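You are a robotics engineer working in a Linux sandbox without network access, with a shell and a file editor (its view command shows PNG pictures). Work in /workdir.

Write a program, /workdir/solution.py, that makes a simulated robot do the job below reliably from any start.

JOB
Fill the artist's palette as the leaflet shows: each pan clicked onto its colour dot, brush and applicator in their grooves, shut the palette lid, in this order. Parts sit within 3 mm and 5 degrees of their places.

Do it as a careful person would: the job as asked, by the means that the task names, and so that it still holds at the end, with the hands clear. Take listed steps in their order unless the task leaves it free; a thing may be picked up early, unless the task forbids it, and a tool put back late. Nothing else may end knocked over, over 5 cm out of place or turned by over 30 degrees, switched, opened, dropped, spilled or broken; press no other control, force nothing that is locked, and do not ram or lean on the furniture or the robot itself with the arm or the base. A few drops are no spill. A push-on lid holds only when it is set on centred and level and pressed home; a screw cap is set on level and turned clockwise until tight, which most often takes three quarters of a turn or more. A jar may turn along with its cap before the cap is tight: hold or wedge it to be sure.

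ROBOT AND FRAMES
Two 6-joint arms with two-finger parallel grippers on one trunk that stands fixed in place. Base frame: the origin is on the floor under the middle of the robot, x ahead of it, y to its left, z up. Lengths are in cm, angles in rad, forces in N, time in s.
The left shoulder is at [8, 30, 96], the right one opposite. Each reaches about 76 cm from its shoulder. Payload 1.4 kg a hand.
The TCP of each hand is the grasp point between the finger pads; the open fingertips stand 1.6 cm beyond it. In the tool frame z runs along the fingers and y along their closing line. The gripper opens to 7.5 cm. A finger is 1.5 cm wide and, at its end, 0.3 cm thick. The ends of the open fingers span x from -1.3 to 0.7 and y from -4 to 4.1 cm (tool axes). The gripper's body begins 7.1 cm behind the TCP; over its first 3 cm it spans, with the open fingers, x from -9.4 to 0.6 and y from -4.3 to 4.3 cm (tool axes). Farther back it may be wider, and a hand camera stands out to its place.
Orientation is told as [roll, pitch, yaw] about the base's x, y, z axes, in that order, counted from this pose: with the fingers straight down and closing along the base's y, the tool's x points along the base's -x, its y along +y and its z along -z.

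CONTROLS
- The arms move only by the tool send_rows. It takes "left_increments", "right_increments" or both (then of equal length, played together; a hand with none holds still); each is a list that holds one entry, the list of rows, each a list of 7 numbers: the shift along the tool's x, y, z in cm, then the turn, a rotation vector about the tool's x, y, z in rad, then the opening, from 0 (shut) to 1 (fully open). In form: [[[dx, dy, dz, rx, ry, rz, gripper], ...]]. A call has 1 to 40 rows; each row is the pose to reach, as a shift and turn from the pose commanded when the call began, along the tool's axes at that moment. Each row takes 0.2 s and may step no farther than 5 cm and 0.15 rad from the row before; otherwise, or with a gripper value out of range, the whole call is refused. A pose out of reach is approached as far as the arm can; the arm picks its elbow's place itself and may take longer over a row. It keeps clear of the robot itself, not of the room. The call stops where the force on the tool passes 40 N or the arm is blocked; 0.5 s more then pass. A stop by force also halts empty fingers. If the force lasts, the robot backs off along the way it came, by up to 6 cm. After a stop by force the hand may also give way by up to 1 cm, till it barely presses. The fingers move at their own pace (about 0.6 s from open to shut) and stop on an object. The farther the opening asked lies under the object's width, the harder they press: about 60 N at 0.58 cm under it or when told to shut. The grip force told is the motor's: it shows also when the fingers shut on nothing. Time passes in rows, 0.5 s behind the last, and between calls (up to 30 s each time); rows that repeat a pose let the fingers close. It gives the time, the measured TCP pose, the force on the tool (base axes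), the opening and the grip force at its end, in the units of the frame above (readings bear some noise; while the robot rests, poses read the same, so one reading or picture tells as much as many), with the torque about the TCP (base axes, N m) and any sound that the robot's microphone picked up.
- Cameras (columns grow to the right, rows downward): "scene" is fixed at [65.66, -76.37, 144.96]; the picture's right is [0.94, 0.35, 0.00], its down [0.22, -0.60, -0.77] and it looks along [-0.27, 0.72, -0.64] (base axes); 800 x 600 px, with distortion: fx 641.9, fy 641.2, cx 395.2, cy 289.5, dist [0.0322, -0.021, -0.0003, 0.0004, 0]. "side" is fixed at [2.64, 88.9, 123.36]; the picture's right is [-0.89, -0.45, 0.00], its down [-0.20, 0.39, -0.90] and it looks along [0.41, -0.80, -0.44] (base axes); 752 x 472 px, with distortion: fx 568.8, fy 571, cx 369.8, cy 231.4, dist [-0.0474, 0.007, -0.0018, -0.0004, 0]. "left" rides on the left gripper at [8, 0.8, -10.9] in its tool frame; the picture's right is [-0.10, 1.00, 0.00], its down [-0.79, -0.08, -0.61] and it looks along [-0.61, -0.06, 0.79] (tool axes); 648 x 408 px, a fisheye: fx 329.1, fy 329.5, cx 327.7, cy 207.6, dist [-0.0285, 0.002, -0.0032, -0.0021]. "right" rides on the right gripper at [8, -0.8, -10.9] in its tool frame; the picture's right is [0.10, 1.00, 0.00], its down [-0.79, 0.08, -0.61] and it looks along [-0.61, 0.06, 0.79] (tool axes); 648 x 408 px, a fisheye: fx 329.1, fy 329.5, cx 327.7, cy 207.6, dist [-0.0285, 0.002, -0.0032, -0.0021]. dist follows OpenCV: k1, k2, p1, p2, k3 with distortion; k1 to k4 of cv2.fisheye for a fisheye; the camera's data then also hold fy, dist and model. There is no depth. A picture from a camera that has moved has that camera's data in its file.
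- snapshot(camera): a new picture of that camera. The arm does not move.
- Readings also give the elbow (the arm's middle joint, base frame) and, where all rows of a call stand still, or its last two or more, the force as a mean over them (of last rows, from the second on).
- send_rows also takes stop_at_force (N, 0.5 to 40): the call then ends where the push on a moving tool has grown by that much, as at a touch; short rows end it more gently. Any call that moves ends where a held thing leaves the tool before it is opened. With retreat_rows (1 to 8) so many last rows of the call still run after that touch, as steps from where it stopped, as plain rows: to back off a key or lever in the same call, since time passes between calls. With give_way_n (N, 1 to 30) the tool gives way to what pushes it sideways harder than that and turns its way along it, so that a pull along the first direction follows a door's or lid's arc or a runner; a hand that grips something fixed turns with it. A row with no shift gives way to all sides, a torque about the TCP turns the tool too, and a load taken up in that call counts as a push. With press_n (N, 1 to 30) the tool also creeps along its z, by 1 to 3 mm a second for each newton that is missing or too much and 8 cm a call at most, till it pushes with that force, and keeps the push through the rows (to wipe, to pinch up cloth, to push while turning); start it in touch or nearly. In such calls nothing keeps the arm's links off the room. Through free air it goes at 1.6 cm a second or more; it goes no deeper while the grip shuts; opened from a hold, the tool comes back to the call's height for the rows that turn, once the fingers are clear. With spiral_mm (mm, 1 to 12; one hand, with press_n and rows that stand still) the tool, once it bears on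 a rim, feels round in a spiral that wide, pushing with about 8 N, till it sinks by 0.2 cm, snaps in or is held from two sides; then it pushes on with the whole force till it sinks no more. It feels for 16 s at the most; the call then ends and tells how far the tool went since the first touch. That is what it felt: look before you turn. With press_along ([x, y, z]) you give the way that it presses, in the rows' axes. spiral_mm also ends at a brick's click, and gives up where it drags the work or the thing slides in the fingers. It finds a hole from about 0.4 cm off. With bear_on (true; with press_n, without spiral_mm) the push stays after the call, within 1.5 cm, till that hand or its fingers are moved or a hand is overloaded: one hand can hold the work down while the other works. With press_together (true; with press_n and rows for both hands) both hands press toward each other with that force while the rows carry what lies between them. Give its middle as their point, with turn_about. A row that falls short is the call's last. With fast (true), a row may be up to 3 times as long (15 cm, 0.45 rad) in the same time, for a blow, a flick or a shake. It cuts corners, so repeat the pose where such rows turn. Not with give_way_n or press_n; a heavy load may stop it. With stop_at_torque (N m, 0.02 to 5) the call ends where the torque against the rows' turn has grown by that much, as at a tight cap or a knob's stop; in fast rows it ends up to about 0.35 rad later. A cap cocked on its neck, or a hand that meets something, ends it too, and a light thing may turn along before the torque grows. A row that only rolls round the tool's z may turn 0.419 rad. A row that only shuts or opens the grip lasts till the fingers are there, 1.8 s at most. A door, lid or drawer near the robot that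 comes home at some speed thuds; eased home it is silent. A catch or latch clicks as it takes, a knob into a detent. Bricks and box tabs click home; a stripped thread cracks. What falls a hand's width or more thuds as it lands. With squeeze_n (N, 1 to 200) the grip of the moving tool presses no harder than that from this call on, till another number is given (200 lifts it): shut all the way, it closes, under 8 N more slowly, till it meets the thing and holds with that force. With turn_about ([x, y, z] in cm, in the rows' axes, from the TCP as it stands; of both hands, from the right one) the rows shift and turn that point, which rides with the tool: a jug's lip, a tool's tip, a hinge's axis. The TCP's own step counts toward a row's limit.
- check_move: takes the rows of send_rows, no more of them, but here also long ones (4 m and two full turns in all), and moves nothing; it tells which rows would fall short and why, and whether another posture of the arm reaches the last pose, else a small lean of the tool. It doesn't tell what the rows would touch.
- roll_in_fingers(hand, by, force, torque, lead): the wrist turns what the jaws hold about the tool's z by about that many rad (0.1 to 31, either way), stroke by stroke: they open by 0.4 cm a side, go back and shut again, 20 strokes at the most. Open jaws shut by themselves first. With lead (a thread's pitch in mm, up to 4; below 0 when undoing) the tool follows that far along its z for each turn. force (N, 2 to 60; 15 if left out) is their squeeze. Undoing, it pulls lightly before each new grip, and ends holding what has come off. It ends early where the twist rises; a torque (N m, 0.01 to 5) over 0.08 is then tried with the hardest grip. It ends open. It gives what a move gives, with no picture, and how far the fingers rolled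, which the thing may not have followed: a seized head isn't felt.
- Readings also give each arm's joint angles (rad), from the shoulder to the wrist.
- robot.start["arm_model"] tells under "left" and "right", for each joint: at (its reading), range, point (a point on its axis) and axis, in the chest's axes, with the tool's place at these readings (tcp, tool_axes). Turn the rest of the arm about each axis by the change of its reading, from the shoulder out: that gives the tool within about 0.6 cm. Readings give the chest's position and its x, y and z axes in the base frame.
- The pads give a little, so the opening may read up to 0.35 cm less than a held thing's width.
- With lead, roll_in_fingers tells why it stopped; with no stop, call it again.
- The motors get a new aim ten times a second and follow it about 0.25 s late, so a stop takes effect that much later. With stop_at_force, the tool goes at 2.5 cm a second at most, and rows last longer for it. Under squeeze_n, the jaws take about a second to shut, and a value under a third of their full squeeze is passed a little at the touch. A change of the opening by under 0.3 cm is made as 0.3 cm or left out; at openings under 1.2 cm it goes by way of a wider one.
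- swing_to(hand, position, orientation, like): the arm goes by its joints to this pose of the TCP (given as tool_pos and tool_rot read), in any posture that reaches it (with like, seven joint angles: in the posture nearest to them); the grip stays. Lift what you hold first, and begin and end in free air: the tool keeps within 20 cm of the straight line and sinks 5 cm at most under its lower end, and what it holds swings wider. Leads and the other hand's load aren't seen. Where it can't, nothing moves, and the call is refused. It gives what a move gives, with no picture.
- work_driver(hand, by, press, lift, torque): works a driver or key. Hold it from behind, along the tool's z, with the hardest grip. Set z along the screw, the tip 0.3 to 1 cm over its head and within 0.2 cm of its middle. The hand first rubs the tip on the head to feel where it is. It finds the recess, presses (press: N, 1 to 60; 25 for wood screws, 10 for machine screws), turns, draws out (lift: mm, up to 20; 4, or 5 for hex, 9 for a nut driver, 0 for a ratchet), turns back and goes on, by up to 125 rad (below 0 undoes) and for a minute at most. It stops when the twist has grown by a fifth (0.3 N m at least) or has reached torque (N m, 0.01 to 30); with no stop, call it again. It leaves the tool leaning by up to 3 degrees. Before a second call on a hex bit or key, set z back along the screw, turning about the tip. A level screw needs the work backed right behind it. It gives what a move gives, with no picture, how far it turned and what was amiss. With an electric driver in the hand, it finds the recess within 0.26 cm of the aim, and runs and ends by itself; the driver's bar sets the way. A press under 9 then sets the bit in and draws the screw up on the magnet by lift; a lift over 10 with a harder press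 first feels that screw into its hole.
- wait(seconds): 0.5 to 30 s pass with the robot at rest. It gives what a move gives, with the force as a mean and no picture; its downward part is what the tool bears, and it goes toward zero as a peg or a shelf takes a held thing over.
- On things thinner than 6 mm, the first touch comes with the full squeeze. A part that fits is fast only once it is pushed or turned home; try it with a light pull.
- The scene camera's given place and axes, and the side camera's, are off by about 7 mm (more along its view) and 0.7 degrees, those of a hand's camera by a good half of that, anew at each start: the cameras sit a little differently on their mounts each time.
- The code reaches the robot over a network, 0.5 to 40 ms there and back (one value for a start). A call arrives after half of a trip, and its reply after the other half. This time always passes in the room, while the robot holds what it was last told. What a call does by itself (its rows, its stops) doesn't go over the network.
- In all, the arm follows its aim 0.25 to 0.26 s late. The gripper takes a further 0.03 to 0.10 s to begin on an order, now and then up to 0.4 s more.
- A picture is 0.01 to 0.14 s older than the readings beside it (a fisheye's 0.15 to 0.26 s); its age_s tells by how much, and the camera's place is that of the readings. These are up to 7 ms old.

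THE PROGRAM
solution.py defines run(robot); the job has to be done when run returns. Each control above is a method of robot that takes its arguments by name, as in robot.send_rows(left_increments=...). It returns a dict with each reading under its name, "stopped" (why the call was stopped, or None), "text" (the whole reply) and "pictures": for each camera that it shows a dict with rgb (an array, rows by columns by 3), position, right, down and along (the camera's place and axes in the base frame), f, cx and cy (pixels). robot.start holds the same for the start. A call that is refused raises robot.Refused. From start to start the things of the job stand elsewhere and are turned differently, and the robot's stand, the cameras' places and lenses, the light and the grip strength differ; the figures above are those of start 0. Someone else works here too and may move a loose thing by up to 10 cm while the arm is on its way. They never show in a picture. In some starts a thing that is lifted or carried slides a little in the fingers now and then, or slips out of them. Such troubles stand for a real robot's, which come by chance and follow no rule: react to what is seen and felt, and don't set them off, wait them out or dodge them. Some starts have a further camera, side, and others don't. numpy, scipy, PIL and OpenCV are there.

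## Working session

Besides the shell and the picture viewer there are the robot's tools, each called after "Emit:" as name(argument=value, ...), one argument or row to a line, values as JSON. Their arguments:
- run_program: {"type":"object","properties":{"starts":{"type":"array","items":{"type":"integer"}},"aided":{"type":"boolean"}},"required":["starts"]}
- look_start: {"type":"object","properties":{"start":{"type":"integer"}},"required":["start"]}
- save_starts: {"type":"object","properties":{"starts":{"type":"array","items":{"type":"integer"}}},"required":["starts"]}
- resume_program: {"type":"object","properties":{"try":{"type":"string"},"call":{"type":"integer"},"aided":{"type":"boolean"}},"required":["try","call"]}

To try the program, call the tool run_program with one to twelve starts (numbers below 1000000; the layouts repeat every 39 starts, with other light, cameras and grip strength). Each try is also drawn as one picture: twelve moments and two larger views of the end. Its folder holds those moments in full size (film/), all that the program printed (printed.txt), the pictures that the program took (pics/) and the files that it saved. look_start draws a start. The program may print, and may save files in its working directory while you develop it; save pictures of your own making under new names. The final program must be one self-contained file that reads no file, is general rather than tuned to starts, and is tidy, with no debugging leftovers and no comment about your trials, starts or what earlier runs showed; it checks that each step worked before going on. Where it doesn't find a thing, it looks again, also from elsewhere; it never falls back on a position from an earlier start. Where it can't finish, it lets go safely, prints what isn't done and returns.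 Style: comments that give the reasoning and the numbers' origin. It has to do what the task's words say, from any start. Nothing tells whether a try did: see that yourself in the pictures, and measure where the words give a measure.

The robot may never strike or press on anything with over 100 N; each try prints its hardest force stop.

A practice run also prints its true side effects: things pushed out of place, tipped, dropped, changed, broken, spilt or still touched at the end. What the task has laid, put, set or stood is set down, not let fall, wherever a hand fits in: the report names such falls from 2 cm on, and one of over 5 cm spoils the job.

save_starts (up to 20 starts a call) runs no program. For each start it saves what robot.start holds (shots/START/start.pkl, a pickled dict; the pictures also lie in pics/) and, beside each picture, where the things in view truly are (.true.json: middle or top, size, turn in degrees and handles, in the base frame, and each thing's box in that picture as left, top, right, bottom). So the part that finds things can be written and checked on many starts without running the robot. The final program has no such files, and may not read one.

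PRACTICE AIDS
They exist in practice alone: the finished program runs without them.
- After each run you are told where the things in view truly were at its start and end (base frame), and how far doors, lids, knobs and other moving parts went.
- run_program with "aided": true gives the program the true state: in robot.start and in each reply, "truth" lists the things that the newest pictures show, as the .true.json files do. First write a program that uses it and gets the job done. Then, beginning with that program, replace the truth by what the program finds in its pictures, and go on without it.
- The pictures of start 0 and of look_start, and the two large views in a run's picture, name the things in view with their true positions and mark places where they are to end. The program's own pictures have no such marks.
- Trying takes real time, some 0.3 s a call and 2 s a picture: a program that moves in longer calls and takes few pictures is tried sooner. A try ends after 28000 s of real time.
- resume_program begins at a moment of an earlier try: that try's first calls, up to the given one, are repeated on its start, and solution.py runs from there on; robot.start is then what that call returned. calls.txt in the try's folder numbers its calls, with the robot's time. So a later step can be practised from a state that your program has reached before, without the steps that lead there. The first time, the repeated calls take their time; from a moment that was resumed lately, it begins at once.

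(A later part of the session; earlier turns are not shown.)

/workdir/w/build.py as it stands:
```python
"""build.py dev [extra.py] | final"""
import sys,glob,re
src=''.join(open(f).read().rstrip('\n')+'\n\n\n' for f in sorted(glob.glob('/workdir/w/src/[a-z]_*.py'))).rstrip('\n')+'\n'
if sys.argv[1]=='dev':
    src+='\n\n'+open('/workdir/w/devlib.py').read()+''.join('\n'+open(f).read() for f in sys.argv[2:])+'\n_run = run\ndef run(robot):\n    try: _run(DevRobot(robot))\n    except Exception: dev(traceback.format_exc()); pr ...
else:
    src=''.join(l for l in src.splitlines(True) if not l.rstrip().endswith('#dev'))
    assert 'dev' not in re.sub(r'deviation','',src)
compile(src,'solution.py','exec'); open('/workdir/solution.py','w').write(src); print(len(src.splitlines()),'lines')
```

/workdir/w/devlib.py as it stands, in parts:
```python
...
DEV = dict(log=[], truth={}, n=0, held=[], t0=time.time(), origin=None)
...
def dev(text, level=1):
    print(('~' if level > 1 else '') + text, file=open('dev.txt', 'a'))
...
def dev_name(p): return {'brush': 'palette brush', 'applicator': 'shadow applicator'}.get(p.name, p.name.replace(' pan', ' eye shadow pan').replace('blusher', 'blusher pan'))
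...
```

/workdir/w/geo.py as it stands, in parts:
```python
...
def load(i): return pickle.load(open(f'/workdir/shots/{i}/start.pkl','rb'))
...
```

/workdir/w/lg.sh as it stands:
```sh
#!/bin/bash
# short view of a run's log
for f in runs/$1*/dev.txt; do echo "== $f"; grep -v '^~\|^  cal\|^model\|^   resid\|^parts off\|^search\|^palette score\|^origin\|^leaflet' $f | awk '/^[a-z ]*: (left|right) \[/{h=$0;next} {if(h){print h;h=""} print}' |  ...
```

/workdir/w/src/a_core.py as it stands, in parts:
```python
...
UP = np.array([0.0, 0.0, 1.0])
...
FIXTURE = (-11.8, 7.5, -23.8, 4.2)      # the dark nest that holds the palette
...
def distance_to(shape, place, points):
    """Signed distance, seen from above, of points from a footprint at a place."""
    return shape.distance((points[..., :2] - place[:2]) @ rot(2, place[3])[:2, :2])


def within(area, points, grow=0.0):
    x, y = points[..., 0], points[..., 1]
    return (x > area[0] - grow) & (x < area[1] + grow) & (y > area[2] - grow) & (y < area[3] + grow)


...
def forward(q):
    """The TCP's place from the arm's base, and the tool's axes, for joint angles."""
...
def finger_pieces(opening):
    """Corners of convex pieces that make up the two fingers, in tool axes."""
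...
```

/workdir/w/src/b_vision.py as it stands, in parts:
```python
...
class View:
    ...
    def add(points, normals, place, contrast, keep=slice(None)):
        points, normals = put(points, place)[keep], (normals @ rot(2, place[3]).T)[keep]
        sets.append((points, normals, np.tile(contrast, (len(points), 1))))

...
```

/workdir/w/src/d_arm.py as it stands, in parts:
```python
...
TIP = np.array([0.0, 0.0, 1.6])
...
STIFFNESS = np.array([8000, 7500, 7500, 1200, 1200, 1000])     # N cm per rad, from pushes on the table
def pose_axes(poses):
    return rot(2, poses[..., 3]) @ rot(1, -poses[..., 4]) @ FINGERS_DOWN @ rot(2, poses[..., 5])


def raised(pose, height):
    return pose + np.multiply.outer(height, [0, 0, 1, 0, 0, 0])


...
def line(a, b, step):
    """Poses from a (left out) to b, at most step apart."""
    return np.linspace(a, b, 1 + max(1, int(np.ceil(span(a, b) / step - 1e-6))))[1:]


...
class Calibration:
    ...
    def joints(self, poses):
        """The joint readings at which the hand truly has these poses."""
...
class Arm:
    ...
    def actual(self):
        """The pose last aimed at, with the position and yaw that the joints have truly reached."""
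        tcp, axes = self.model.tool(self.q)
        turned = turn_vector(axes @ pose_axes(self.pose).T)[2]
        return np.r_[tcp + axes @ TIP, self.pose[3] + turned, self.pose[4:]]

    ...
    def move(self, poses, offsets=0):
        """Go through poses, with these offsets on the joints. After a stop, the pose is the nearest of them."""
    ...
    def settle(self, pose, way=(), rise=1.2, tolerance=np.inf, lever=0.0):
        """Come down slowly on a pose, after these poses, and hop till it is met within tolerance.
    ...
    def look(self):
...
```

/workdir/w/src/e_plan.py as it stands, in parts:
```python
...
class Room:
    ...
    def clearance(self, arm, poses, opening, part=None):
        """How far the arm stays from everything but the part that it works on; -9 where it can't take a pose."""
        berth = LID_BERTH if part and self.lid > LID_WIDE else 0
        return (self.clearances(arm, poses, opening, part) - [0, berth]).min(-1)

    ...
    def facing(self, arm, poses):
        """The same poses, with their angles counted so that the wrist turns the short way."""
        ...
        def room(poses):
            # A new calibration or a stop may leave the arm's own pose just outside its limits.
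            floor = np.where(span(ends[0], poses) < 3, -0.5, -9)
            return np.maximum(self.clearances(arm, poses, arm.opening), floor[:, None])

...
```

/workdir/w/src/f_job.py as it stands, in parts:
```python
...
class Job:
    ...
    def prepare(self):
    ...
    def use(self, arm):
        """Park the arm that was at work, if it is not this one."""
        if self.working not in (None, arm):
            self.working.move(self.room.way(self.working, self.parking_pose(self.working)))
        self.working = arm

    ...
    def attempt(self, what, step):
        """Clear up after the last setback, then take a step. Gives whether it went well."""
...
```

```bash
cd /workdir; python - <<'E'
import pickle,glob
for f in sorted(glob.glob('runs/0[34]*/dev.pkl')):
    try: d=pickle.load(open(f,'rb'))
    except Exception as e: continue
    if 'palette lid' in d['truth']:
        seq=[];last=None
        for i,l in enumerate(d['log']):
            c=l.get('truth',{}).get('palette lid')
            if c and c[0]!=last: seq.append((i,round(l['t']),c[0])); last=c[0]
        print(f,len(d['log']),seq,d['truth']['palette lid']['now'])
E
bash w/lg.sh 040 150 14 | grep -v "clasp\|^lid\|inspect\|stick proud\|thud"
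```

```text
runs/033_start201/dev.pkl 126 [(118, 1464, [67.2, 5.1, 82.0])] 130.0
runs/034_start236/dev.pkl 136 [(30, 357, [67.1, -5.0, 82.0])] 130.0
runs/040_start322/dev.pkl 120 [(104, 1190, [57.1, 0.1, 82.0])] 130.0
== runs/040_start312/dev.txt
beige pan: right [  1. -40.] tilt -27 skew 0.00 to home t=205
  bearing at -0.17 [vs truth [-0.09 -0.03 -0.02] tilt 0]
brown pan: right [  1. -33.] tilt -3 skew 0.00 to home t=328
  spot: brown pan not there False
yellow pan: left [ -5. -29.] tilt -6 skew 0.00 to home t=714
  bearing at -0.13 [vs truth [-0.07 -0.18  0.02] tilt 1]
  held at [-0.07  0.    0.5   0.  ] share 0.76 inhand [-0.06 -0.   -0.    0.  ] model [-0.03 -0.04  0.11] [vs truth [-0.12 -0.15  0.15] tilt 1]
orange blusher: right [ -5. -56.] tilt 0 skew -0.00 to home t=1082
brown blusher: right [ 18. -22.] tilt 27 skew -0.00 to [ -8.81 -29.81] t=1148
== runs/040_start313/dev.txt
beige pan: left [-18. -29.] tilt 0 skew 0.00 to home t=261
  bearing at -0.22 [vs truth [-0.1  -0.1  -0.17] tilt 0]
brush: left [-5. 19.] tilt -3 skew 0.00 to home t=928
  released after 3: err [0.02 0.1  0.   0.02] share 0.38 [vs truth [-0.02 -0.05  0.  ] a1.0 tilt 0]
applicator: left [-19. -10.] tilt 3 skew 0.00 to home t=1268
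== runs/040_start314/dev.txt
cream pan: left [-19.  -0.] tilt -27 skew 0.00 to home t=85
beige pan: right [ 14. -23.] tilt 45 skew 0.00 to [-18.89  10.18] t=317
orange pan: right [-19. -20.] tilt -24 skew 0.00 to home t=391
STOP stopped in row 10 (right hand): the arm was blocked (hand on something outside); the comma F [-5.2, -3.5, 1.5]
SETBACK orange pan: the right arm did not get there: stopped in row 10 (right hand): the arm was blocked (hand on something outside); 
orange pan: right [ 5. -8.] tilt 24 skew 0.00 to [-18.73 -20.  ] t=538
  spot: orange pan not there True
pink pan: left [-19. -20.] tilt -6 skew 0.00 to home t=460
  bearing at -0.18 [vs truth [-0.17 -0.14 -0.03] tilt 1]
purple pan: right [  2. -34.] tilt -6 skew 0.00 to home t=730
== runs/040_start315/dev.txt
black pan: left [-0. 37.] tilt -9 skew 0.00 to home t=558
  bearing at -0.11 [vs truth [-0.08 -0.16 -0.06] tilt 0]
  held at [-0.16  0.12  0.5  -0.  ] share 0.80 inhand [-0.04  0.   -0.    0.  ] model [-0.1  -0.06  0.05] [vs truth [-0.11 -0.13  0.05] tilt 0]
teal pan: left [ -8. -28.] tilt 0 skew 0.00 to home t=751
  bearing at -0.05 [vs truth [-0.08 -0.17  0.  ] tilt 3]
  held at [-0.21  0.07  0.5   0.  ] share 0.77 inhand [ 0.01  0.   -0.   -0.  ] model [-0.04  0.02  0.02] [vs truth [-0.06 -0.18  0.05] tilt 3]
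pink blusher: right [  9. -43.] tilt 12 skew 0.00 to home t=639
  bearing at -0.07 [vs truth [-0.12 -0.19 -0.02] a-0.1 tilt 0]
  held at [-0.03  0.06  0.5  -0.12] share 0.85 inhand [-0.06  0.   -0.    0.02] model [ 0.01 -0.12  0.11] [vs truth [-0.18 -0.19  0.05] a-0.1 tilt 0]
  bearing at -0.00 [vs truth [-0.24 -0.17  0.05] a0.0 tilt 0]
  held at [0.01 0.08 0.5  0.01] share 0.74 inhand [-0.  0. -0. -0.] model [-0.02 -0.06  0.11] [vs truth [-0.24 -0.17  0.05] a0.0 tilt 0]
brush: left [ 4. 13.] tilt 0 skew -0.00 to home t=1047
  released after 3: err [-0.05  0.16  0.   -0.02] share 0.41 [vs truth [-0.09 -0.09  0.  ] a-1.2 tilt 0]
== runs/040_start316/dev.txt
brown pan: right [ 15. -26.] tilt -21 skew 0.00 to home t=200
  bearing at -0.05 [vs truth [-0.08 -0.05 -0.  ] tilt 1]
  held at [-0.02 -0.    0.5   0.  ] share 0.87 inhand [-0.01  0.   -0.    0.  ] model [0.07 0.   0.17] [vs truth [-0.07 -0.05  0.05] tilt 1]
  bearing at -0.03 [vs truth [-0.05 -0.13  0.02] tilt 1]
  held at [-0.    0.02  0.5   0.  ] share 0.93 inhand [-0. -0. -0.  0.] model [ 0.07 -0.01  0.16] [vs truth [-0.05 -0.13  0.05] tilt 1]
  bearing at -0.05 [vs truth [ 0.03 -0.02  0.  ] tilt 1]
  held at [-0.02  0.02  0.5   0.  ] share 0.97 inhand [-0.01 -0.   -0.    0.  ] model [0.09 0.02 0.18] [vs truth [ 0.03 -0.03  0.05] tilt 1]
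green pan: left [ 8. 13.] tilt 3 skew 0.00 to home t=717
  bearing at -0.17 [vs truth [-0.05 -0.04  0.08] tilt 1]
brush: left [-9. 10.] tilt 0 skew 0.00 to home t=967
applicator: left [ 2. 35.] tilt 6 skew 0.00 to home t=1226
== runs/040_start317/dev.txt
cream pan: left [-20.  19.] tilt -9 skew 0.00 to home t=77
  spot moved [-1.59 -7.21 -0.    0.  ] [vs truth [-0.14 -0.06  0.05] tilt 0]
brush: left [-13.  29.] tilt -3 skew 0.00 to home t=1247
applicator: left [-19. -10.] tilt 0 skew -0.00 to home t=1334
END t=1435 real=1135 done 17 pictures 121
== runs/040_start318/dev.txt
cream pan: left [-18.  -8.] tilt -6 skew 0.00 to home t=89
  spot moved [ 3.3   4.58 -0.    0.  ] [vs truth [-0.12  0.04  0.05] tilt 0]
beige pan: left [-19. -22.] tilt -12 skew 0.00 to home t=234
  bearing at -0.20 [vs truth [-0.05 -0.08 -0.15] tilt 2]
purple pan: left [-19.  -5.] tilt -3 skew 0.00 to home t=635
black pan: left [12. -3.] tilt 33 skew 0.00 to [-18.82  -5.18] t=752
blue pan: left [ 2. 30.] tilt 0 skew 0.00 to home t=1132
  bearing at -0.08 [vs truth [-0.17 -0.09 -0.03] tilt 1]
== runs/040_start319/dev.txt
cream pan: left [-17. -11.] tilt -3 skew 0.00 to home t=192
  bearing at -0.12 [vs truth [-0.08 -0.04  0.03] tilt 1]
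  held at [ 0.09 -0.07  0.5   0.  ] share 0.77 inhand [-0.08 -0.   -0.    0.  ] model [0.08 0.02 0.2 ] [vs truth [-0.06 -0.12  0.15] tilt 1]
orange pan: left [ 6. 17.] tilt -24 skew 0.00 to home t=322
  bearing at -0.08 [vs truth [-0.09  0.   -0.03] tilt 0]
  held at [ 0.16  0.04  0.5  -0.  ] share 0.93 inhand [-0.01  0.   -0.    0.  ] model [0.   0.12 0.21] [vs truth [-0.09 -0.01  0.05] tilt 0]
  bearing at -0.06 [vs truth [-0.12 -0.04 -0.01] tilt 0]
  held at [ 0.03  0.    0.5  -0.  ] share 0.90 inhand [-0.01 -0.   -0.    0.  ] model [0.   0.05 0.21] [vs truth [-0.12 -0.05  0.05] tilt 0]
  bearing at -0.02 [vs truth [-0.1  -0.03  0.03] tilt 1]
  held at [ 0.05 -0.07  0.5  -0.  ] share 0.90 inhand [ 0.01 -0.   -0.    0.  ] model [0.04 0.15 0.23] [vs truth [-0.1  -0.02  0.05] tilt 1]
black pan: left [-5. 10.] tilt -9 skew 0.00 to home t=871
  push 23 heard snap
teal pan: right [ -6. -43.] tilt -18 skew 0.00 to home t=1023
  bearing at -0.20 [vs truth [-0.11  0.    0.05] tilt 0]
== runs/040_start320/dev.txt
beige pan: left [-19. -20.] tilt 0 skew 0.00 to home t=243
  bearing at -0.04 [vs truth [-0.2  -0.07  0.01] tilt 0]
  held at [-0.13  0.1   0.5   0.  ] share 0.97 inhand [-0.03  0.   -0.    0.  ] model [-0.03  0.07  0.08] [vs truth [-0.18 -0.05  0.05] tilt 0]
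yellow pan: left [-17. -33.] tilt -9 skew 0.00 to home t=795
  push 23 heard 
  push 30 heard snap
blue pan: left [ 9. 27.] tilt -6 skew 0.00 to home t=918
  bearing at -0.12 [vs truth [-0.05 -0.09 -0.07] tilt 2]
  held at [-0.15  0.02  0.5  -0.  ] share 0.83 inhand [-0.07 -0.    0.   -0.  ] model [ 0.05 -0.03  0.06] [vs truth [-0.1  -0.13  0.05] tilt 2]
  bearing at -0.16 [vs truth [-0.13 -0.15  0.09] tilt 2]
brush: left [-19.  22.] tilt 0 skew 0.00 to home t=1043
applicator: left [-0. 10.] tilt 3 skew 0.00 to home t=1330
== runs/040_start321/dev.txt
beige pan: right [  9. -31.] tilt -12 skew 0.00 to home t=194
  bearing at -0.23 [vs truth [-0.   -0.15 -0.08] tilt 1]
brown pan: right [  9. -41.] tilt 3 skew 0.00 to home t=282
  spot moved [-4.2  -3.01 -0.    0.  ] [vs truth [-0.07 -0.05  0.05] tilt 0]
purple pan: right [ 16. -32.] tilt 9 skew 0.00 to home t=411
  bearing at -0.22 [vs truth [-0.19 -0.17  0.03] tilt 0]
yellow pan: right [ 14. -47.] tilt -9 skew 0.00 to home t=578
  bearing at -0.24 [vs truth [-0.1  -0.2  -0.19] tilt 2]
blue pan: left [-17.  26.] tilt -12 skew 0.00 to home t=734
  spot: blue pan not there False
blue pan: left [-17.  26.] tilt -12 skew 0.00 to home t=802
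  spot: blue pan not there True
  push 23 heard snap
pink blusher: right [-14. -39.] tilt -18 skew -0.00 to home t=788
== runs/040_start322/dev.txt
yellow pan: right [  5. -50.] tilt 0 skew 0.00 to home t=610
green pan: right [17. -5.] tilt 48 skew 0.00 to [-13.95  20.19] t=777
brush: left [ 7. 24.] tilt 0 skew -0.00 to home t=909
applicator: left [-9. 21.] tilt 3 skew 0.00 to home t=1230
== runs/040_start323/dev.txt
green pan: left [-21.  16.] tilt 0 skew 0.00 to home t=794
  push 23 heard snap
teal pan: left [-19. -10.] tilt 0 skew 0.00 to home t=859
blue pan: left [16. -7.] tilt 36 skew 0.00 to [-18.83  -5.17] t=976
pink blusher: left [-19. -13.] tilt -21 skew -0.00 to home t=1125
  spot moved [ 0.18  0.76 -0.03  0.01] [vs truth [-0.07 -0.09  0.02] a-0.2 tilt 0]
orange blusher: left [-15. -37.] tilt 12 skew -0.00 to home t=1232
  held at [ 0.02  0.1   0.81 -0.3 ] share 0.89 inhand [ 0.26 -0.    0.16 -0.11] model [-0.09 -0.07  0.03] [vs truth [-0.03 -0.15 -0.14] a-0.3 tilt 0]
```

```bash
cd /workdir; cat > w/ends.py <<'E'
import glob,cv2,numpy as np,sys
ims=[]
for d in sorted(glob.glob(f'runs/{sys.argv[1]}_*')):
    fs=sorted(glob.glob(d+'/pics/*.png'),key=lambda f:int(f.split('/')[-1].split('_')[0]))
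    fs=[f for f in fs if 'left' in f or 'right' in f]
    im=cv2.resize(cv2.imread(fs[-1]),(486,306)); cv2.putText(im,d.split('start')[1],(5,25),0,.8,(0,255,255),2); ims.append(im)
while len(ims)%3: ims.append(0*ims[0])
cv2.imwrite('w/m.png',np.vstack([np.hstack(ims[i:i+3]) for i in range(0,len(ims),3)]))
E
python w/ends.py 040; grep -n -B14 -A22 "^STOP" runs/040_start314/dev.txt | cut -c1-200; grep -n -A14 "blue pan: left" runs/040_start321/dev.txt | cut -c1-200 | head -50; grep -h "^END" runs/040*/dev.txt
```

```text
182-~  settle err [ 0.07  0.03  0.14 -0.11] lag [ 0.16  0.25  0.61 -0.54  0.29 -0.07]
183-~  settle err [-0.08 -0.03 -0.02  0.01] lag [ 0.18  0.1   1.04 -1.17  0.46 -0.07]
184-~  picture 39 t=508 real=518
185-~  palette share 0.91 0.90
186-~  held at [-0.05 -0.02  0.77 -0.  ] share 1.00 inhand [ 0.   -0.   -0.02  0.  ] model [ 0.02 -0.03  0.04] [vs truth [-0.   -0.07 -0.18] tilt 1]
187-~  picture 40 t=511 real=522
188-~  palette share 0.90 0.90
189-~  bearing at -0.25 [vs truth [-0.03 -0.07 -0.1 ] tilt 1]
190-~  held at [ 0.01  0.08  0.22 -0.  ] share 0.87 inhand [ 0.01 -0.   -0.03  0.  ] model [0.03 0.07 0.26] [vs truth [-0.04 -0.07 -0.13] tilt 1]
191-~  picture 41 t=514 real=526
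192-~  palette share 0.94 0.93
193-~  released after 4: err [ 0.11  0.07  0.   -0.  ] share 0.37 [vs truth [-0.14 -0.18 -0.25] tilt 18]
194-~  settle err [-0.02  0.02 -0.08  0.21] lag [ 0.08  0.3   0.28 -0.42  0.18  0.1 ]
195-~  push 16 heard 
196:STOP stopped in row 10 (right hand): the arm was blocked (hand on something outside); the comma F [-5.2, -3.5, 1.5]
197-SETBACK orange pan: the right arm did not get there: stopped in row 10 (right hand): the arm was blocked (hand on something outside); the commanded pose is now the measured one 
198-orange pan: right [ 5. -8.] tilt 24 skew 0.00 to [-18.73 -20.  ] t=538
199-~  settle err [ 0.06 -0.07 -0.06  0.13] lag [ 0.18 -0.1   0.97 -0.86  0.29  0.31]
200-~  picture 42 t=546 real=549
201-  spot: orange pan not there True
202-~  settle err [ 0.08  0.09  0.24 -0.02] lag [ 0.19  0.28  0.69 -0.54  0.43  0.23]
203-~  settle err [-0.08 -0.01 -0.22 -0.06] lag [ 0.12  0.53 -0.17  0.29  0.3   0.14]
204-~  settle err [-0.1  -0.11 -0.19 -0.07] lag [ 0.14  0.08  0.41 -0.33  0.19  0.13]
205-~  settle err [-0.04 -0.01  0.05  0.05] lag [ 0.09  0.17  0.39 -0.45  0.08  0.18]
206-~  gripped gap 2.47 miss [-0.11 -0.   -0.22]
207-~  settle err [-0.08  0.06  0.   -0.06] lag [-0.12  0.3   0.11 -0.15 -0.03 -0.07]
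208-orange pan: right [-19. -20.] tilt -24 skew 0.00 to home t=576
209-~  settle err [ 0.01 -0.06 -0.01 -0.13] lag [ 0.09  0.47 -0.11  0.04  0.2   0.1 ]
210-~  picture 43 t=582 real=572
211-~  spot moved [0.16 0.05 0.   0.  ] [vs truth [-0.09 -0.2   0.05] tilt 0]
212-~  settle err [-0.04 -0.06  0.04 -0.16] lag [ 0.18  0.29  0.2  -0.44  0.26  0.05]
213-~  gripped gap 2.47 miss [-0.09  0.   -0.07]
214-~  settle err [0.05 0.11 0.05 0.08] lag [ 0.13  0.36  0.12 -0.13  0.28  0.08]
215-~  picture 44 t=596 real=583
216-~  palette share 0.93 0.93
217-~  held at [-0.07  0.06  0.82  0.  ] share 0.87 inhand [-0.01 -0.   -0.06  0.  ] model [-0.12 -0.05  0.03] [vs truth [-0.12 -0.09 -0.03] tilt 0]
218-~  settle err [-0.    0.02  0.08  0.16] lag [ 0.14  0.65 -0.24  0.09  0.37  0.25]
370:blue pan: left [-17.  26.] tilt -12 skew 0.00 to home t=734
371-~  settle err [0.08 0.08 0.   0.2 ] lag [ 0.04  0.51  0.04 -0.07  0.13  0.15]
372-~  picture 78 t=792 real=737
373-  spot: blue pan not there False
374-search: missing [('blue pan', False)] unseen 34
375-~  settle err [-0.01 -0.    0.06 -0.21] lag [ 0.13  0.28  0.35 -0.48  0.25  0.05]
376-~  picture 79 t=802 real=747
377-search: missing [] unseen 18
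378-~parts: blue pan [-16.9  26.3]; pink blusher [-13.3 -38.5]; orange blusher [ -9.3 -45.4]; brown blusher [ -9.4 -30.7]; brush [ 5.9 26.5]; applicator [ 5.4 14.1]
379-parts off: 
380:blue pan: left [-17.  26.] tilt -12 skew 0.00 to home t=802
381-~  settle err [-0.12 -0.07 -0.02  0.07] lag [ 0.15  0.5  -0.05 -0.24  0.34  0.17]
382-~  picture 80 t=808 real=753
383-  spot: blue pan not there True
384-~  settle err [-0.    0.01 -0.01  0.24] lag [-0.05  0.47 -0.04 -0.22  0.17  0.17]
385-~  gripped gap 2.48 miss [ 0.05 -0.   -0.11]
386-~  settle err [-0.02 -0.13  0.05 -0.16] lag [ 0.14  0.35  0.32 -0.44  0.26  0.22]
387-~  picture 81 t=823 real=763
388-~  palette share 0.92 0.94
389-~  held at [-0.02 -0.27  0.88 -0.  ] share 0.73 inhand [-0.05  0.    0.01 -0.  ] model [ 0.03 -0.18  0.02] [vs truth [-0.17 -0.22  0.03] tilt 0]
390-~  settle err [ 0.03  0.   -0.11 -0.1 ] lag [ 0.05  0.44 -0.04  0.04  0.06 -0.02]
391-~  settle err [-0.01 -0.03  0.16 -0.06] lag [ 0.23  0.35  0.46 -0.53  0.39  0.17]
392-~  settle err [-0.01  0.06 -0.05 -0.  ] lag [ 0.22  0.58 -0.07 -0.1   0.48  0.18]
393-~  settle err [-0.03 -0.02 -0.03  0.09] lag [ 0.13  0.48  0.04 -0.19  0.18  0.12]
394-~  picture 82 t=836 real=771
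END t=1593 real=1294 done 17 pictures 133
END t=1387 real=1192 done 17 pictures 125
END t=1723 real=1389 done 17 pictures 138
END t=1292 real=1082 done 17 pictures 123
END t=1331 real=1109 done 17 pictures 122
END t=1435 real=1135 done 17 pictures 121
END t=1635 real=1318 done 17 pictures 130
END t=1906 real=1410 done 17 pictures 156
END t=1444 real=1196 done 17 pictures 125
END t=1208 real=1020 done 17 pictures 119
END t=1367 real=1187 done 17 pictures 120
END t=1565 real=1215 done 17 pictures 124
```

View /workdir/w/m.png

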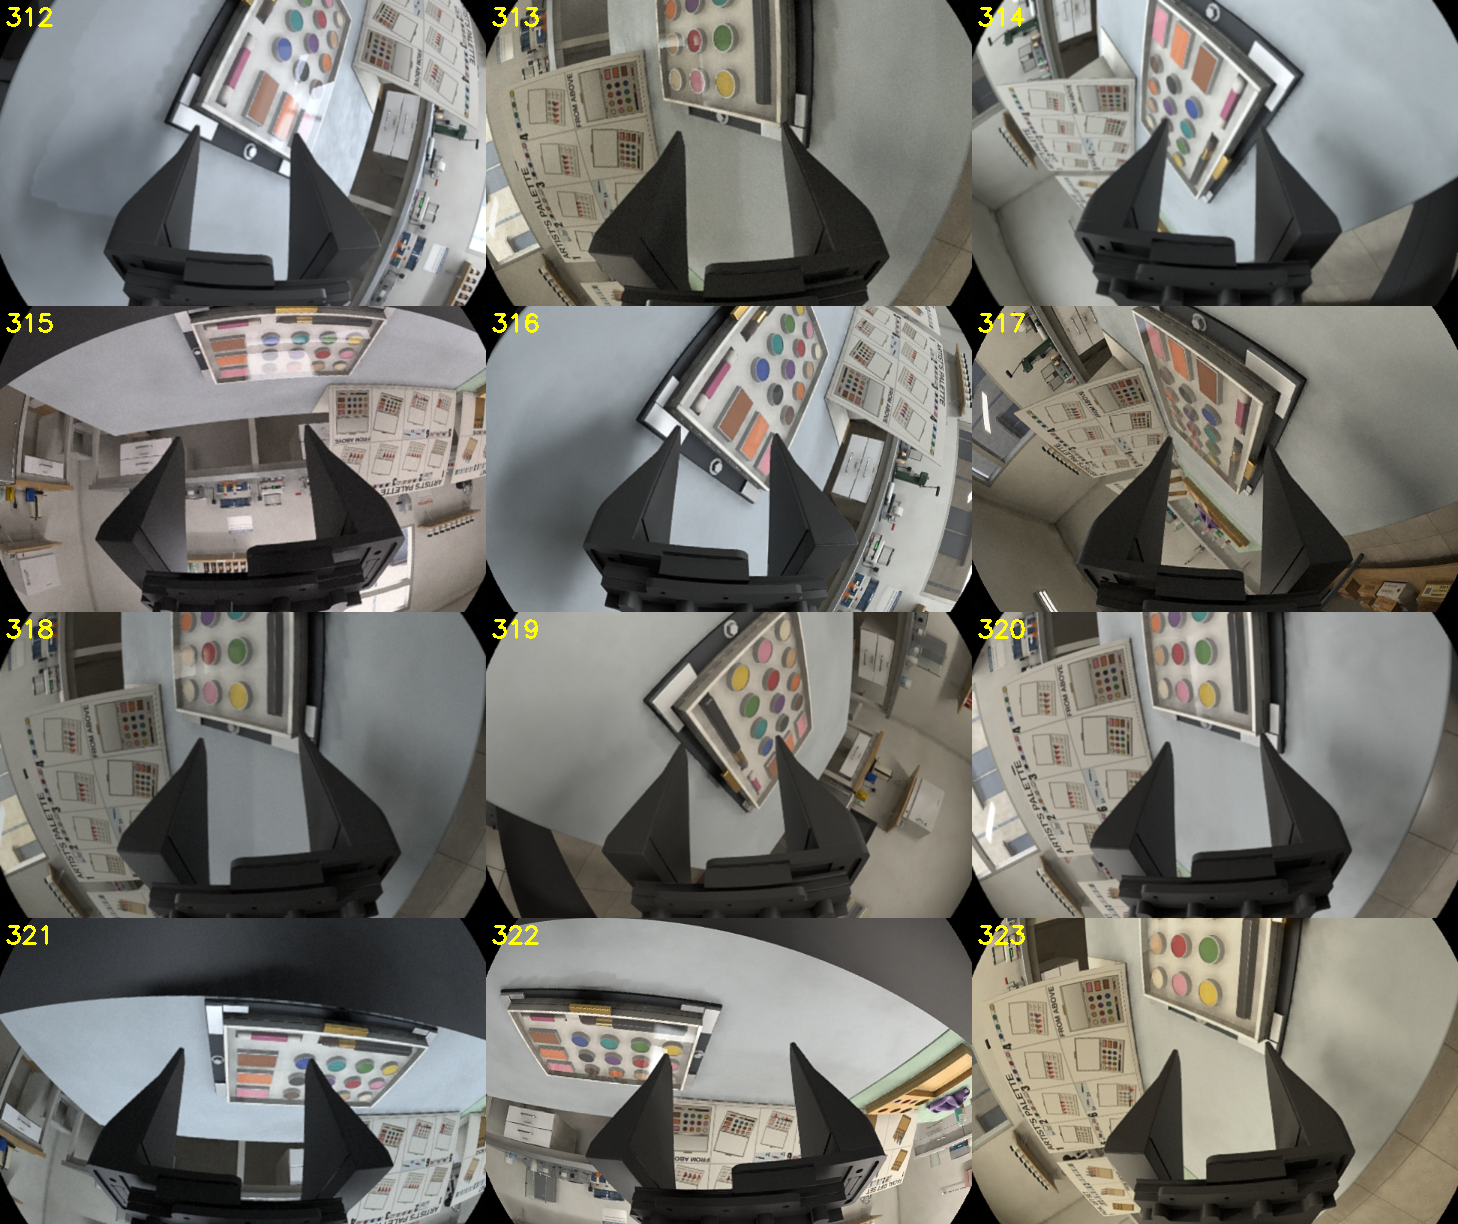

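```bash
cd /workdir; cat w/e8.py; for f in runs/039*/dev.txt; do echo "== $f"; grep -v '^~\|^  cal\|^   resid\|^parts off\|^search\|^palette score\|^origin\|^leaflet\|clasp' $f | cut -c1-150 | head -42; done
```

```text
DEV['shots']=True
def _fp(self):
    hard=[p for p in self.parts if p.place is not None and (self.room.picks(p,p.place) is None or min(np.linalg.norm((p.place[:3]-a.model.stand()[0])[:2]) for a in self.arms)>68)]
    dev(f"HARD {[p.name for p in hard]}")
    for p in hard: self.fill(p)
    print('HARD', [(p.name,p.done) for p in hard])
Job.fill_palette=_fp
def run(robot):
    job=Job(robot); job.attempt("stopped",job.work); job.attempt("w",job.withdraw); print('shut',job.shut)
== runs/039_start221/dev.txt
model left off [ 0.07  0.63 -0.02  0.21  0.97  2.7 ] base [ 0.13 -0.06 -0.1 ] lean [-0.01 -1.31] mount [ 0.15 -0.09 -0.39] [-0.83  0.16 -0.14] sag [0.
model right off [-0.61 -0.01  0.7   1.06 -1.5  -0.59] base [ 0.69 -0.16  0.07] lean [ 0.07 -0.56] mount [ 0.22  0.02 -0.07] [-0.12  0.17 -0.17] sag [0
HARD ['purple pan', 'yellow pan']
purple pan: right drags [ 21.36 -22.9   -0.03   0.48   0.97   1.51] by [-4.11 -5.66] lid 130
  seen [vs truth [0.03 0.08 0.05] tilt 0]
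  dragged, tip off [-0.38  0.55 -0.96]
  part off None
SETBACK purple pan: it is nowhere to be seen 
SETBACK purple pan: it is nowhere to be seen 
SETBACK purple pan: it is nowhere to be seen 
SETBACK purple pan: it is nowhere to be seen 
SETBACK purple pan: it is nowhere to be seen 
SETBACK purple pan: it is nowhere to be seen 
lid 130 to 82: right [ 17.73 -20.02  11.67   1.11   1.59   0.12]
lid 83 to 14: left [ 6.03  0.33 15.51 -0.52  0.79 -1.94]
yellow pan: right drags [ 19.27 -13.96   0.11   0.77   0.97  -1.09] by [-2.16 -6.66] lid 14
  seen [vs truth [-0.06 -0.01  0.05] tilt 0]
  dragged, tip off [-0.51  0.3  -1.04]
  part off [ 2.38  7.12  0.   -0.  ]
yellow pan: right drags [ 19.27 -13.45   0.05   0.85   0.96  -1.27] by [-2.16 -6.66] lid 14
  seen [vs truth [ 0.06 -0.01  0.05] tilt 0]
  dragged, tip off [-0.24  0.88  0.04]
  part off [-0.08  1.8  -0.    0.  ]
yellow pan: right [ 17. -19.] tilt 51 skew 0.00 to [-18.91 -29.84] t=1649
lid 73 to 130: left [ 3.23  0.27 14.95 -0.96  1.52 -0.29]
yellow pan: left [-19. -30.] tilt 0 skew 0.00 to home t=1736
lid 130 to 70: right [ 17.49 -20.46  11.39   1.21   1.54   0.38]
lid 70 to 10: right [  2.43 -21.1   14.89   0.06   0.86  -1.55]
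HEARD thud t=1836.1
END t=1842 real=1158 done 1 pictures 164
== runs/039_start260/dev.txt
model left off [0.13 0.76 0.16 0.07 0.94 2.57] base [ 5.09 -0.08 -0.04] lean [-0.06 -1.38] mount [-0.2  -0.04  0.6 ] [-0.28 -0.06 -0.28] sag [0.04 0.0
model right off [-0.55  0.01  0.75  1.14 -1.5  -0.59] base [ 0.69 -0.2   0.04] lean [ 0.05 -0.57] mount [ 0.49 -0.05 -0.  ] [ 0.12 -0.43 -0.14] sag [ 
HARD ['purple pan', 'yellow pan']
purple pan: right drags [ 21.34 -22.94  -0.03   0.48   0.97   1.51] by [-4.11 -5.66] lid 130
  seen [vs truth [-0.    0.02  0.05] tilt 0]
  dragged, tip off [-0.37  0.31 -0.97]
  part off None
SETBACK purple pan: it is nowhere to be seen 
SETBACK purple pan: it is nowhere to be seen 
SETBACK purple pan: it is nowhere to be seen 
SETBACK purple pan: it is nowhere to be seen 
SETBACK purple pan: it is nowhere to be seen 
SETBACK purple pan: it is nowhere to be seen 
lid 130 to 82: left [16.92  0.76 10.71 -1.11  1.58 -0.46]
lid 83 to 14: left [ 5.88  0.31 15.47 -0.77  0.76  1.15]
yellow pan: right drags [ 19.64 -14.79  -0.01   0.48   1.     1.47] by [-2.16 -6.66] lid 14
  seen [vs truth [-0.36 -0.12  0.05] tilt 0]
  dragged, tip off [-0.52  0.43 -0.96]
  part off [ 2.64  6.76 -0.    0.  ]
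yellow pan: right drags [ 19.37 -13.98   0.13   0.78   1.    -1.05] by [-2.16 -6.66] lid 14
  seen [vs truth [ 0.05 -0.06  0.05] tilt 0]
  dragged, tip off [0.   0.71 0.13]
  part off [ 0.25  1.73 -0.    0.  ]
yellow pan: right [ 18. -19.] tilt 51 skew 0.00 to [-18.95  -9.82] t=1692
lid 72 to 130: right [  3.63 -20.08  13.37   1.12   1.58   0.25]
yellow pan: left [-19. -10.] tilt 0 skew 0.00 to home t=1760
  bearing at 0.00 [vs truth [-0.09 -0.02  0.05] tilt 1]
  held at [-0.13  0.12  0.5  -0.  ] share 0.67 inhand [ 0.01 -0.    0.   -0.  ] model [-0.04  0.04  0.11] [vs truth [-0.08 -0.03  0.05] tilt 1]
lid 130 to 83: right [ 15.52 -20.06   9.04   0.97   1.51   0.49]
lid 83 to 66: left [ 5.72  1.42 16.57 -0.23  0.29 -1.77]
lid 71 to 10: right [  2.69 -20.02  14.98   0.39   0.88  -1.38]
HEARD thud t=1948.4
END t=1955 real=1257 done 1 pictures 172
== runs/039_start300/dev.txt
model left off [ 0.22  0.47  0.08  2.15  0.94 -0.29] base [ 0.85  0.02 -0.28] lean [ 0.09 -1.23] mount [-0.23 -0.71  0.62] [-0.33 -0.09 -0.12] sag [0.
model right off [ 0.16  0.46  1.05 -0.02  0.57  0.18] base [ 0.22 -0.08 -0.  ] lean [ 0.03 -1.25] mount [ 0.14  0.55 -0.25] [ 0.15 -0.28 -0.1 ] sag [ 
HARD ['purple pan']
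lid 130 to 70: right [ 17.66 -19.92  11.6    1.39   1.47   0.09]
purple pan: left [ 20. -16.] tilt 51 skew 0.00 to [-18.95 -30.18] t=223
lid 73 to 130: left [ 3.24  0.44 15.13 -1.2   1.44 -0.28]
purple pan: left [-19. -30.] tilt 0 skew 0.00 to home t=357
lid 130 to 70: left [17.59  0.23 11.51 -1.18  0.96 -3.12]
lid 69 to 9: left [ 2.31  0.24 14.64 -0.47  0.8   1.34]
HEARD thud t=501.6
END t=511 real=387 done 1 pictures 40
== runs/039_start302/dev.txt
model left off [-0.88  0.66  0.22  1.59 -2.91  0.31] base [ 0.47 -0.4  -0.24] lean [-0.04 -1.33] mount [-0.16  0.19  0.01] [ 0.26  0.1  -0.18] sag [ 0
model right off [-0.43  0.4   0.73 -2.96 -1.4  -2.79] base [-1.06 -0.06  0.08] lean [-0.01 -1.33] mount [ 0.04  0.04 -0.07] [-0.28 -0.64 -0.13] sag [ 
HARD ['pink blusher', 'orange blusher']
pink blusher: right drags [ 21.03 -25.4   -0.02   0.31   0.88   1.71] by [-1.76 -2.43] lid 130
  seen [vs truth [-0.23 -0.08  0.05] a0.5 tilt 0]
  dragged, tip off [ 0.19  0.48 -0.11]
  part off [ 2.02  2.58  0.   -0.  ]
pink blusher: right drags [ 21.12 -25.36  -0.03   0.31   0.93   1.64] by [-4.  0.] lid 130
  seen [vs truth [-0.19 -0.03  0.05] a0.5 tilt 0]
  dragged, tip off [-0.13 -0.19 -0.82]
  part off [ 3.91 -0.03  0.    0.01]
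pink blusher: right drags [ 20.85 -25.5   -0.03   0.28   0.88   1.67] by [-1.76 -2.43] lid 130
  seen [vs truth [0.05 0.   0.05] a0.3 tilt 0]
  dragged, tip off [ 0.13  0.48 -0.04]
  part off [1.54 2.41 0.   0.  ]
pink blusher: right drags [ 20.87 -25.53   0.03   0.28   0.82   1.93] by [-1.76 -2.43] lid 130
  seen [vs truth [0.   0.04 0.05] a0.5 tilt 0]
  dragged, tip off [ 0.29  0.34 -0.04]
  part off [ 1.81  2.38  0.   -0.  ]
pink blusher: right drags [ 20.92 -25.44  -0.03   0.36   0.92   1.64] by [-1.76 -2.43] lid 130
  seen [vs truth [-0.07  0.02  0.05] a0.3 tilt 0]
  dragged, tip off [ 0.09  0.52 -0.05]
  part off [1.65 2.29 0.   0.  ]
pink blusher: right drags [ 21.   -26.45   0.     0.24   0.91   1.39] by [-1.76 -2.43] lid 130
  seen [vs truth [ 0.01 -0.06  0.05] a0.3 tilt 0]
  dragged, tip off [ 0.07  0.58 -0.08]
  part off [ 1.64  2.43 -0.    0.01]
pink blusher: right drags [ 20.74 -25.62  -0.     0.31   0.88   1.76] by [-1.76 -2.43] lid 130
  seen [vs truth [-0.12 -0.01  0.05] a0.7 tilt 0]
  dragged, tip off [ 0.29  0.52 -0.1 ]
  part off [ 1.82  2.4  -0.   -0.01]
pink blusher: right drags [ 20.93 -26.54   0.02   0.21   0.89   1.34] by [-1.76 -2.43] lid 130
  seen [vs truth [-0.08 -0.    0.05] a0.3 tilt 0]
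  dragged, tip off [ 0.1  0.3 -0.1]
  part off [1.69 2.43 0.   0.01]
lid 130 to 97: left [17.73  0.46 11.68 -0.98  1.48 -0.46]
pink blusher: right [ 19. -27.] tilt 51 skew 0.00 to [  1.   -50.19] t=593
lid 100 to 130: left [10.45  0.29 15.2  -1.09  1.57 -0.55]
pink blusher: right [  1. -52.] tilt 30 skew 0.00 to home t=673
orange blusher: right [ 19. -33.] tilt 51 skew -0.30 to [-19.   -19.81] t=722
orange blusher: right [-19. -19.] tilt -15 skew 0.00 to home t=754
  spot moved [ 0.09  0.55  0.04 -0.  ] [vs truth [-0.06 -0.2   0.09] a-0.3 tilt 0]
```

```bash
cd /workdir; cat > w/e11.py <<'E'
DEV['shots']=False
def pressing(q):
    tcp, axes = forward(q[..., None, :] + 1e-4 * np.eye(7, 6, -1))
    heights = (tcp + axes @ TIP)[..., 2]
    return (heights[..., :1] - heights[..., 1:]) / 1e-4 / STIFFNESS
def drag(self, start, end, force):
    poses = np.array([*[start] * 8, *line(start, end, 0.3), *[end] * 4])
    share = np.arange(len(poses)).clip(0, 6) / 6
    self.move(poses, force * share[:, None] * pressing(self.model.joints(poses)))
    a=self.actual()
    self.move([end]*4, force*np.array([.75,.5,.25,0])[:,None]*pressing(self.model.joints(end)))
    return a
def touching_poses(part, angles):
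    poses = np.pad(angles, ((0, 0), (3, 0)))
    pieces = finger_pieces(0)[[0, 4]] - TIP
    tips, backs = (ring.reshape(-1, 3) @ pose_axes(poses).transpose(0, 2, 1) for ring in np.split(pieces, 2, 1))
    lowest = tips[np.arange(len(poses)), tips[..., 2].argmin(1)]
    poses[:, :3] = part.place[:3] + part.kind.height * UP - lowest
    return poses
def run(robot):
    job=Job(robot); job.prepare(); R=np.random.default_rng(int(time.time()*1000)%100000)
    pans=job.parts[:12]; bad=set(); n=0
    for it in range(2000):
        if n>=70: break
        p=pans[R.integers(12)]
        if p in bad or p.place is None: continue
        if min(distance_to(o.kind.body,o.place,p.place) for o in job.parts if o is not p and o.place is not None)<5 or within(FIXTURE,p.place,5): continue
        arm=job.working if job.working and it%60 else job.arms[R.integers(2)]
        tilt,roll=[(1,1.5),(1,-1.5),(1,1.1),(1,-1.1),(1,.8),(1,-.8),(.85,0),(0.,0)][R.integers(8)]
        rel=np.radians(R.choice([0,45,-45,90,-90])); force=R.choice([1.5,4,9])
        st=touching_poses(p,np.c_[np.linspace(-2.1,2.1,43),[tilt]*43,[roll]*43]); st=job.room.facing(arm,st)
        way=-np.c_[np.cos(st[:,3]+rel),np.sin(st[:,3]+rel),np.zeros((43,4))]
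        st=st-0.4*way; en=st+2.0*way
        c=np.min([job.room.clearance(arm,raised(s,z),0,p) for s in (st,en) for z in (0,1.5)],0)
        ok=np.flatnonzero((c>0.5)&(arm.model.joints(st)[:,2]>.7))
        if not len(ok): continue
        i=R.choice(ok); st,en,way=st[i],en[i],way[i]
        t0=np.array(DEV['truth'][dev_name(p)]['centre'])
        def step():
            job.use(arm); arm.opening=0
            arm.settle(raised(st,0.3),job.room.way(arm,raised(st,1.5)),tolerance=0.15)
            a0=arm.actual(); a=drag(arm,st,en,force)
            arm.move(line(en,raised(en,3),0.5)); arm.look()
            t=DEV['truth'][dev_name(p)]; d=np.array(t['centre'])-t0
            dev(f"DRAG tilt {tilt} roll {roll} rel {np.degrees(rel):.0f} F {force} tip {(a-a0)[:2]@way[:2]:.2f} z {(a-st)[2]:.2f} pan {d[:2]@way[:2]:.2f} {np.linalg.norm(d[:2]):.2f} ptilt {t['tilt']}")
            p.place=p.place+np.r_[d[:2],0,0]
            if t['tilt']>5: bad.add(p)
        job.attempt('d',step); n+=1
E
python w/build.py dev w/e11.py
```

```text
2311 lines
```

Emit:
run_program(
  starts=[315,321],
  aided=true,
)

```text
start 315: the program ran to its end; ended at 1460 s after 565 calls; force stops 0; side effects: none; picture: runs/042_start315/film.png
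truly, at the start (base frame, cm): palette brush middle [43.2, 38.7, 74.6], turned 35.0 degrees; shadow applicator middle [23.5, 36.7, 74.5], turned 106.0 degrees; cream eye shadow pan middle [28.3, 40.3, 74.5], turned 160.0 degrees; beige eye shadow pan middle [21.6, -0.7, 74.5], turned 173.0 degrees; orange eye shadow pan middle [24.2, 23.5, 74.5], turned -54.0 degrees; brown eye shadow pan middle [36.3, -18.6, 74.5], turned -89.0 degrees; pink eye shadow pan middle [59.5, -4.3, 74.5], turned 15.0 degrees; red eye shadow pan middle [27.2, 52.5, 74.5], turned 113.0 degrees; purple eye shadow pan middle [42.5, -3.9, 74.5], turned 20.0 degrees; black eye shadow pan middle [38.4, 62.0, 74.5], turned -96.0 degrees; yellow eye shadow pan middle [38.6, -25.3, 74.5], turned 169.0 degrees; green eye shadow pan middle [34.5, 36.5, 74.5], turned 168.0 degrees; teal eye shadow pan middle [30.4, -2.8, 74.5], turned -7.0 degrees; blue eye shadow pan middle [18.7, 17.5, 74.5], turned -56.0 degrees; pink blusher pan middle [47.7, -18.9, 74.5], turned 28.0 degrees; orange blusher pan middle [41.6, -10.9, 74.5], turned 85.0 degrees
truly, at the end (base frame, cm): palette brush middle [43.2, 38.7, 74.6], turned 35.0 degrees; shadow applicator middle [23.5, 36.7, 74.5], turned 106.0 degrees; cream eye shadow pan middle [28.2, 40.3, 74.5], turned 162.0 degrees; beige eye shadow pan middle [21.6, -0.7, 74.5], turned 173.0 degrees; orange eye shadow pan middle [24.2, 23.5, 74.5], turned -54.0 degrees; brown eye shadow pan middle [36.4, -18.5, 74.5], turned -89.0 degrees; pink eye shadow pan middle [58.0, -5.8, 75.3], turned 58.0 degrees; red eye shadow pan middle [28.3, 51.9, 74.5], turned 77.0 degrees; purple eye shadow pan middle [42.5, -3.9, 74.5], turned 20.0 degrees; black eye shadow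 pan middle [39.6, 61.1, 75.3], turned -67.0 degrees; yellow eye shadow pan middle [42.4, -19.8, 74.5], turned 170.0 degrees; green eye shadow pan middle [34.5, 36.5, 74.5], turned 168.0 degrees; teal eye shadow pan middle [30.4, -2.8, 74.5], turned -7.0 degrees; blue eye shadow pan middle [18.7, 17.5, 74.5], turned -56.0 degrees; pink blusher pan middle [47.7, -18.9, 74.5], turned 28.0 degrees; orange blusher pan middle [41.6, -10.9, 74.5], turned 85.0 degrees
d: the right arm did not get there: stopped in row 19 (right hand): the arm was blocked; the commanded pose is now the measured one
d: the right arm did not get there: stopped in row 19 (right hand): the arm was blocked (hand on something outside); the commanded pose is now the measured one

start 321: the program ran to its end; ended at 1473 s after 559 calls; force stops 0; side effects: none; picture: runs/042_start321/film.png
truly, at the start (base frame, cm): palette brush middle [44.2, 41.5, 74.6], turned -87.0 degrees; shadow applicator middle [43.8, 29.0, 74.5], turned 8.0 degrees; cream eye shadow pan middle [26.3, 24.7, 74.5], turned -86.0 degrees; beige eye shadow pan middle [47.5, -16.6, 74.5], turned -114.0 degrees; orange eye shadow pan middle [20.3, 17.2, 74.5], turned -58.0 degrees; brown eye shadow pan middle [47.7, -25.8, 74.5], turned 41.0 degrees; pink eye shadow pan middle [35.4, -15.0, 74.5], turned 91.0 degrees; red eye shadow pan middle [34.4, 24.0, 74.5], turned 73.0 degrees; purple eye shadow pan middle [54.3, -17.0, 74.5], turned -99.0 degrees; black eye shadow pan middle [37.7, 34.7, 74.5], turned 146.0 degrees; yellow eye shadow pan middle [52.7, -31.9, 74.5], turned -19.0 degrees; green eye shadow pan middle [29.5, 29.8, 74.5], turned 16.0 degrees; teal eye shadow pan middle [46.5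, -34.7, 74.5], turned -127.0 degrees; blue eye shadow pan middle [21.6, 41.1, 74.5], turned -132.0 degrees; pink blusher pan middle [24.9, -23.6, 74.5], turned 34.0 degrees; orange blusher pan middle [28.9, -30.6, 74.5], turned 114.0 degrees
truly, at the end (base frame, cm): palette brush middle [44.2, 41.5, 74.6], turned -87.0 degrees; shadow applicator middle [43.8, 29.0, 74.5], turned 8.0 degrees; cream eye shadow pan middle [26.3, 24.7, 74.5], turned -86.0 degrees; beige eye shadow pan middle [46.8, -15.6, 75.3], turned 176.0 degrees; orange eye shadow pan middle [20.6, 17.0, 74.5], turned -57.0 degrees; brown eye shadow pan middle [47.4, -26.1, 74.5], turned 20.0 degrees; pink eye shadow pan middle [35.3, -15.0, 74.5], turned 91.0 degrees; red eye shadow pan middle [34.0, 23.7, 74.5], turned 74.0 degrees; purple eye shadow pan middle [54.2, -16.9, 74.5], turned -100.0 degrees; black eye shadow pan middle [36.4, 34.7, 74.5], turned 146.0 degrees; yellow eye shadow pan middle [52.7, -31.8, 74.5], turned -18.0 degrees; green eye shadow pan middle [29.5, 29.8, 74.5], turned 16.0 degrees; teal eye shadow pan middle [46.1, -34.4, 74.5], turned -128.0 degrees; blue eye shadow pan middle [21.6, 40.8, 74.5], turned -131.0 degrees; pink blusher pan middle [24.9, -23.6, 74.5], turned 34.0 degrees; orange blusher pan middle [28.9, -30.6, 74.5], turned 114.0 degrees
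d: the right arm did not get there: stopped in row 19 (right hand): the arm was blocked; the commanded pose is now the measured one
d: the right arm did not get there: stopped in row 19 (right hand): the arm was blocked; the commanded pose is now the measured one
d: the right arm did not get there: stopped in row 19 (right hand): the arm was blocked (hand on something outside); the commanded pose is now the measured one
d: the left arm did not get there: stopped in row 19 (left hand): the arm was blocked; the commanded pose is now the measured one
d: the left arm did not get there: stopped in row 19 (left hand): the arm was blocked (hand on something outside); the commanded pose is now the measured one
d: the left arm did not get there: stopped in row 19 (left hand): the arm was blocked; the commanded pose is now the measured one
d: the left arm did not get there: stopped in row 19 (left hand): the arm was blocked (hand on something outside); the commanded pose is now the measured one
```

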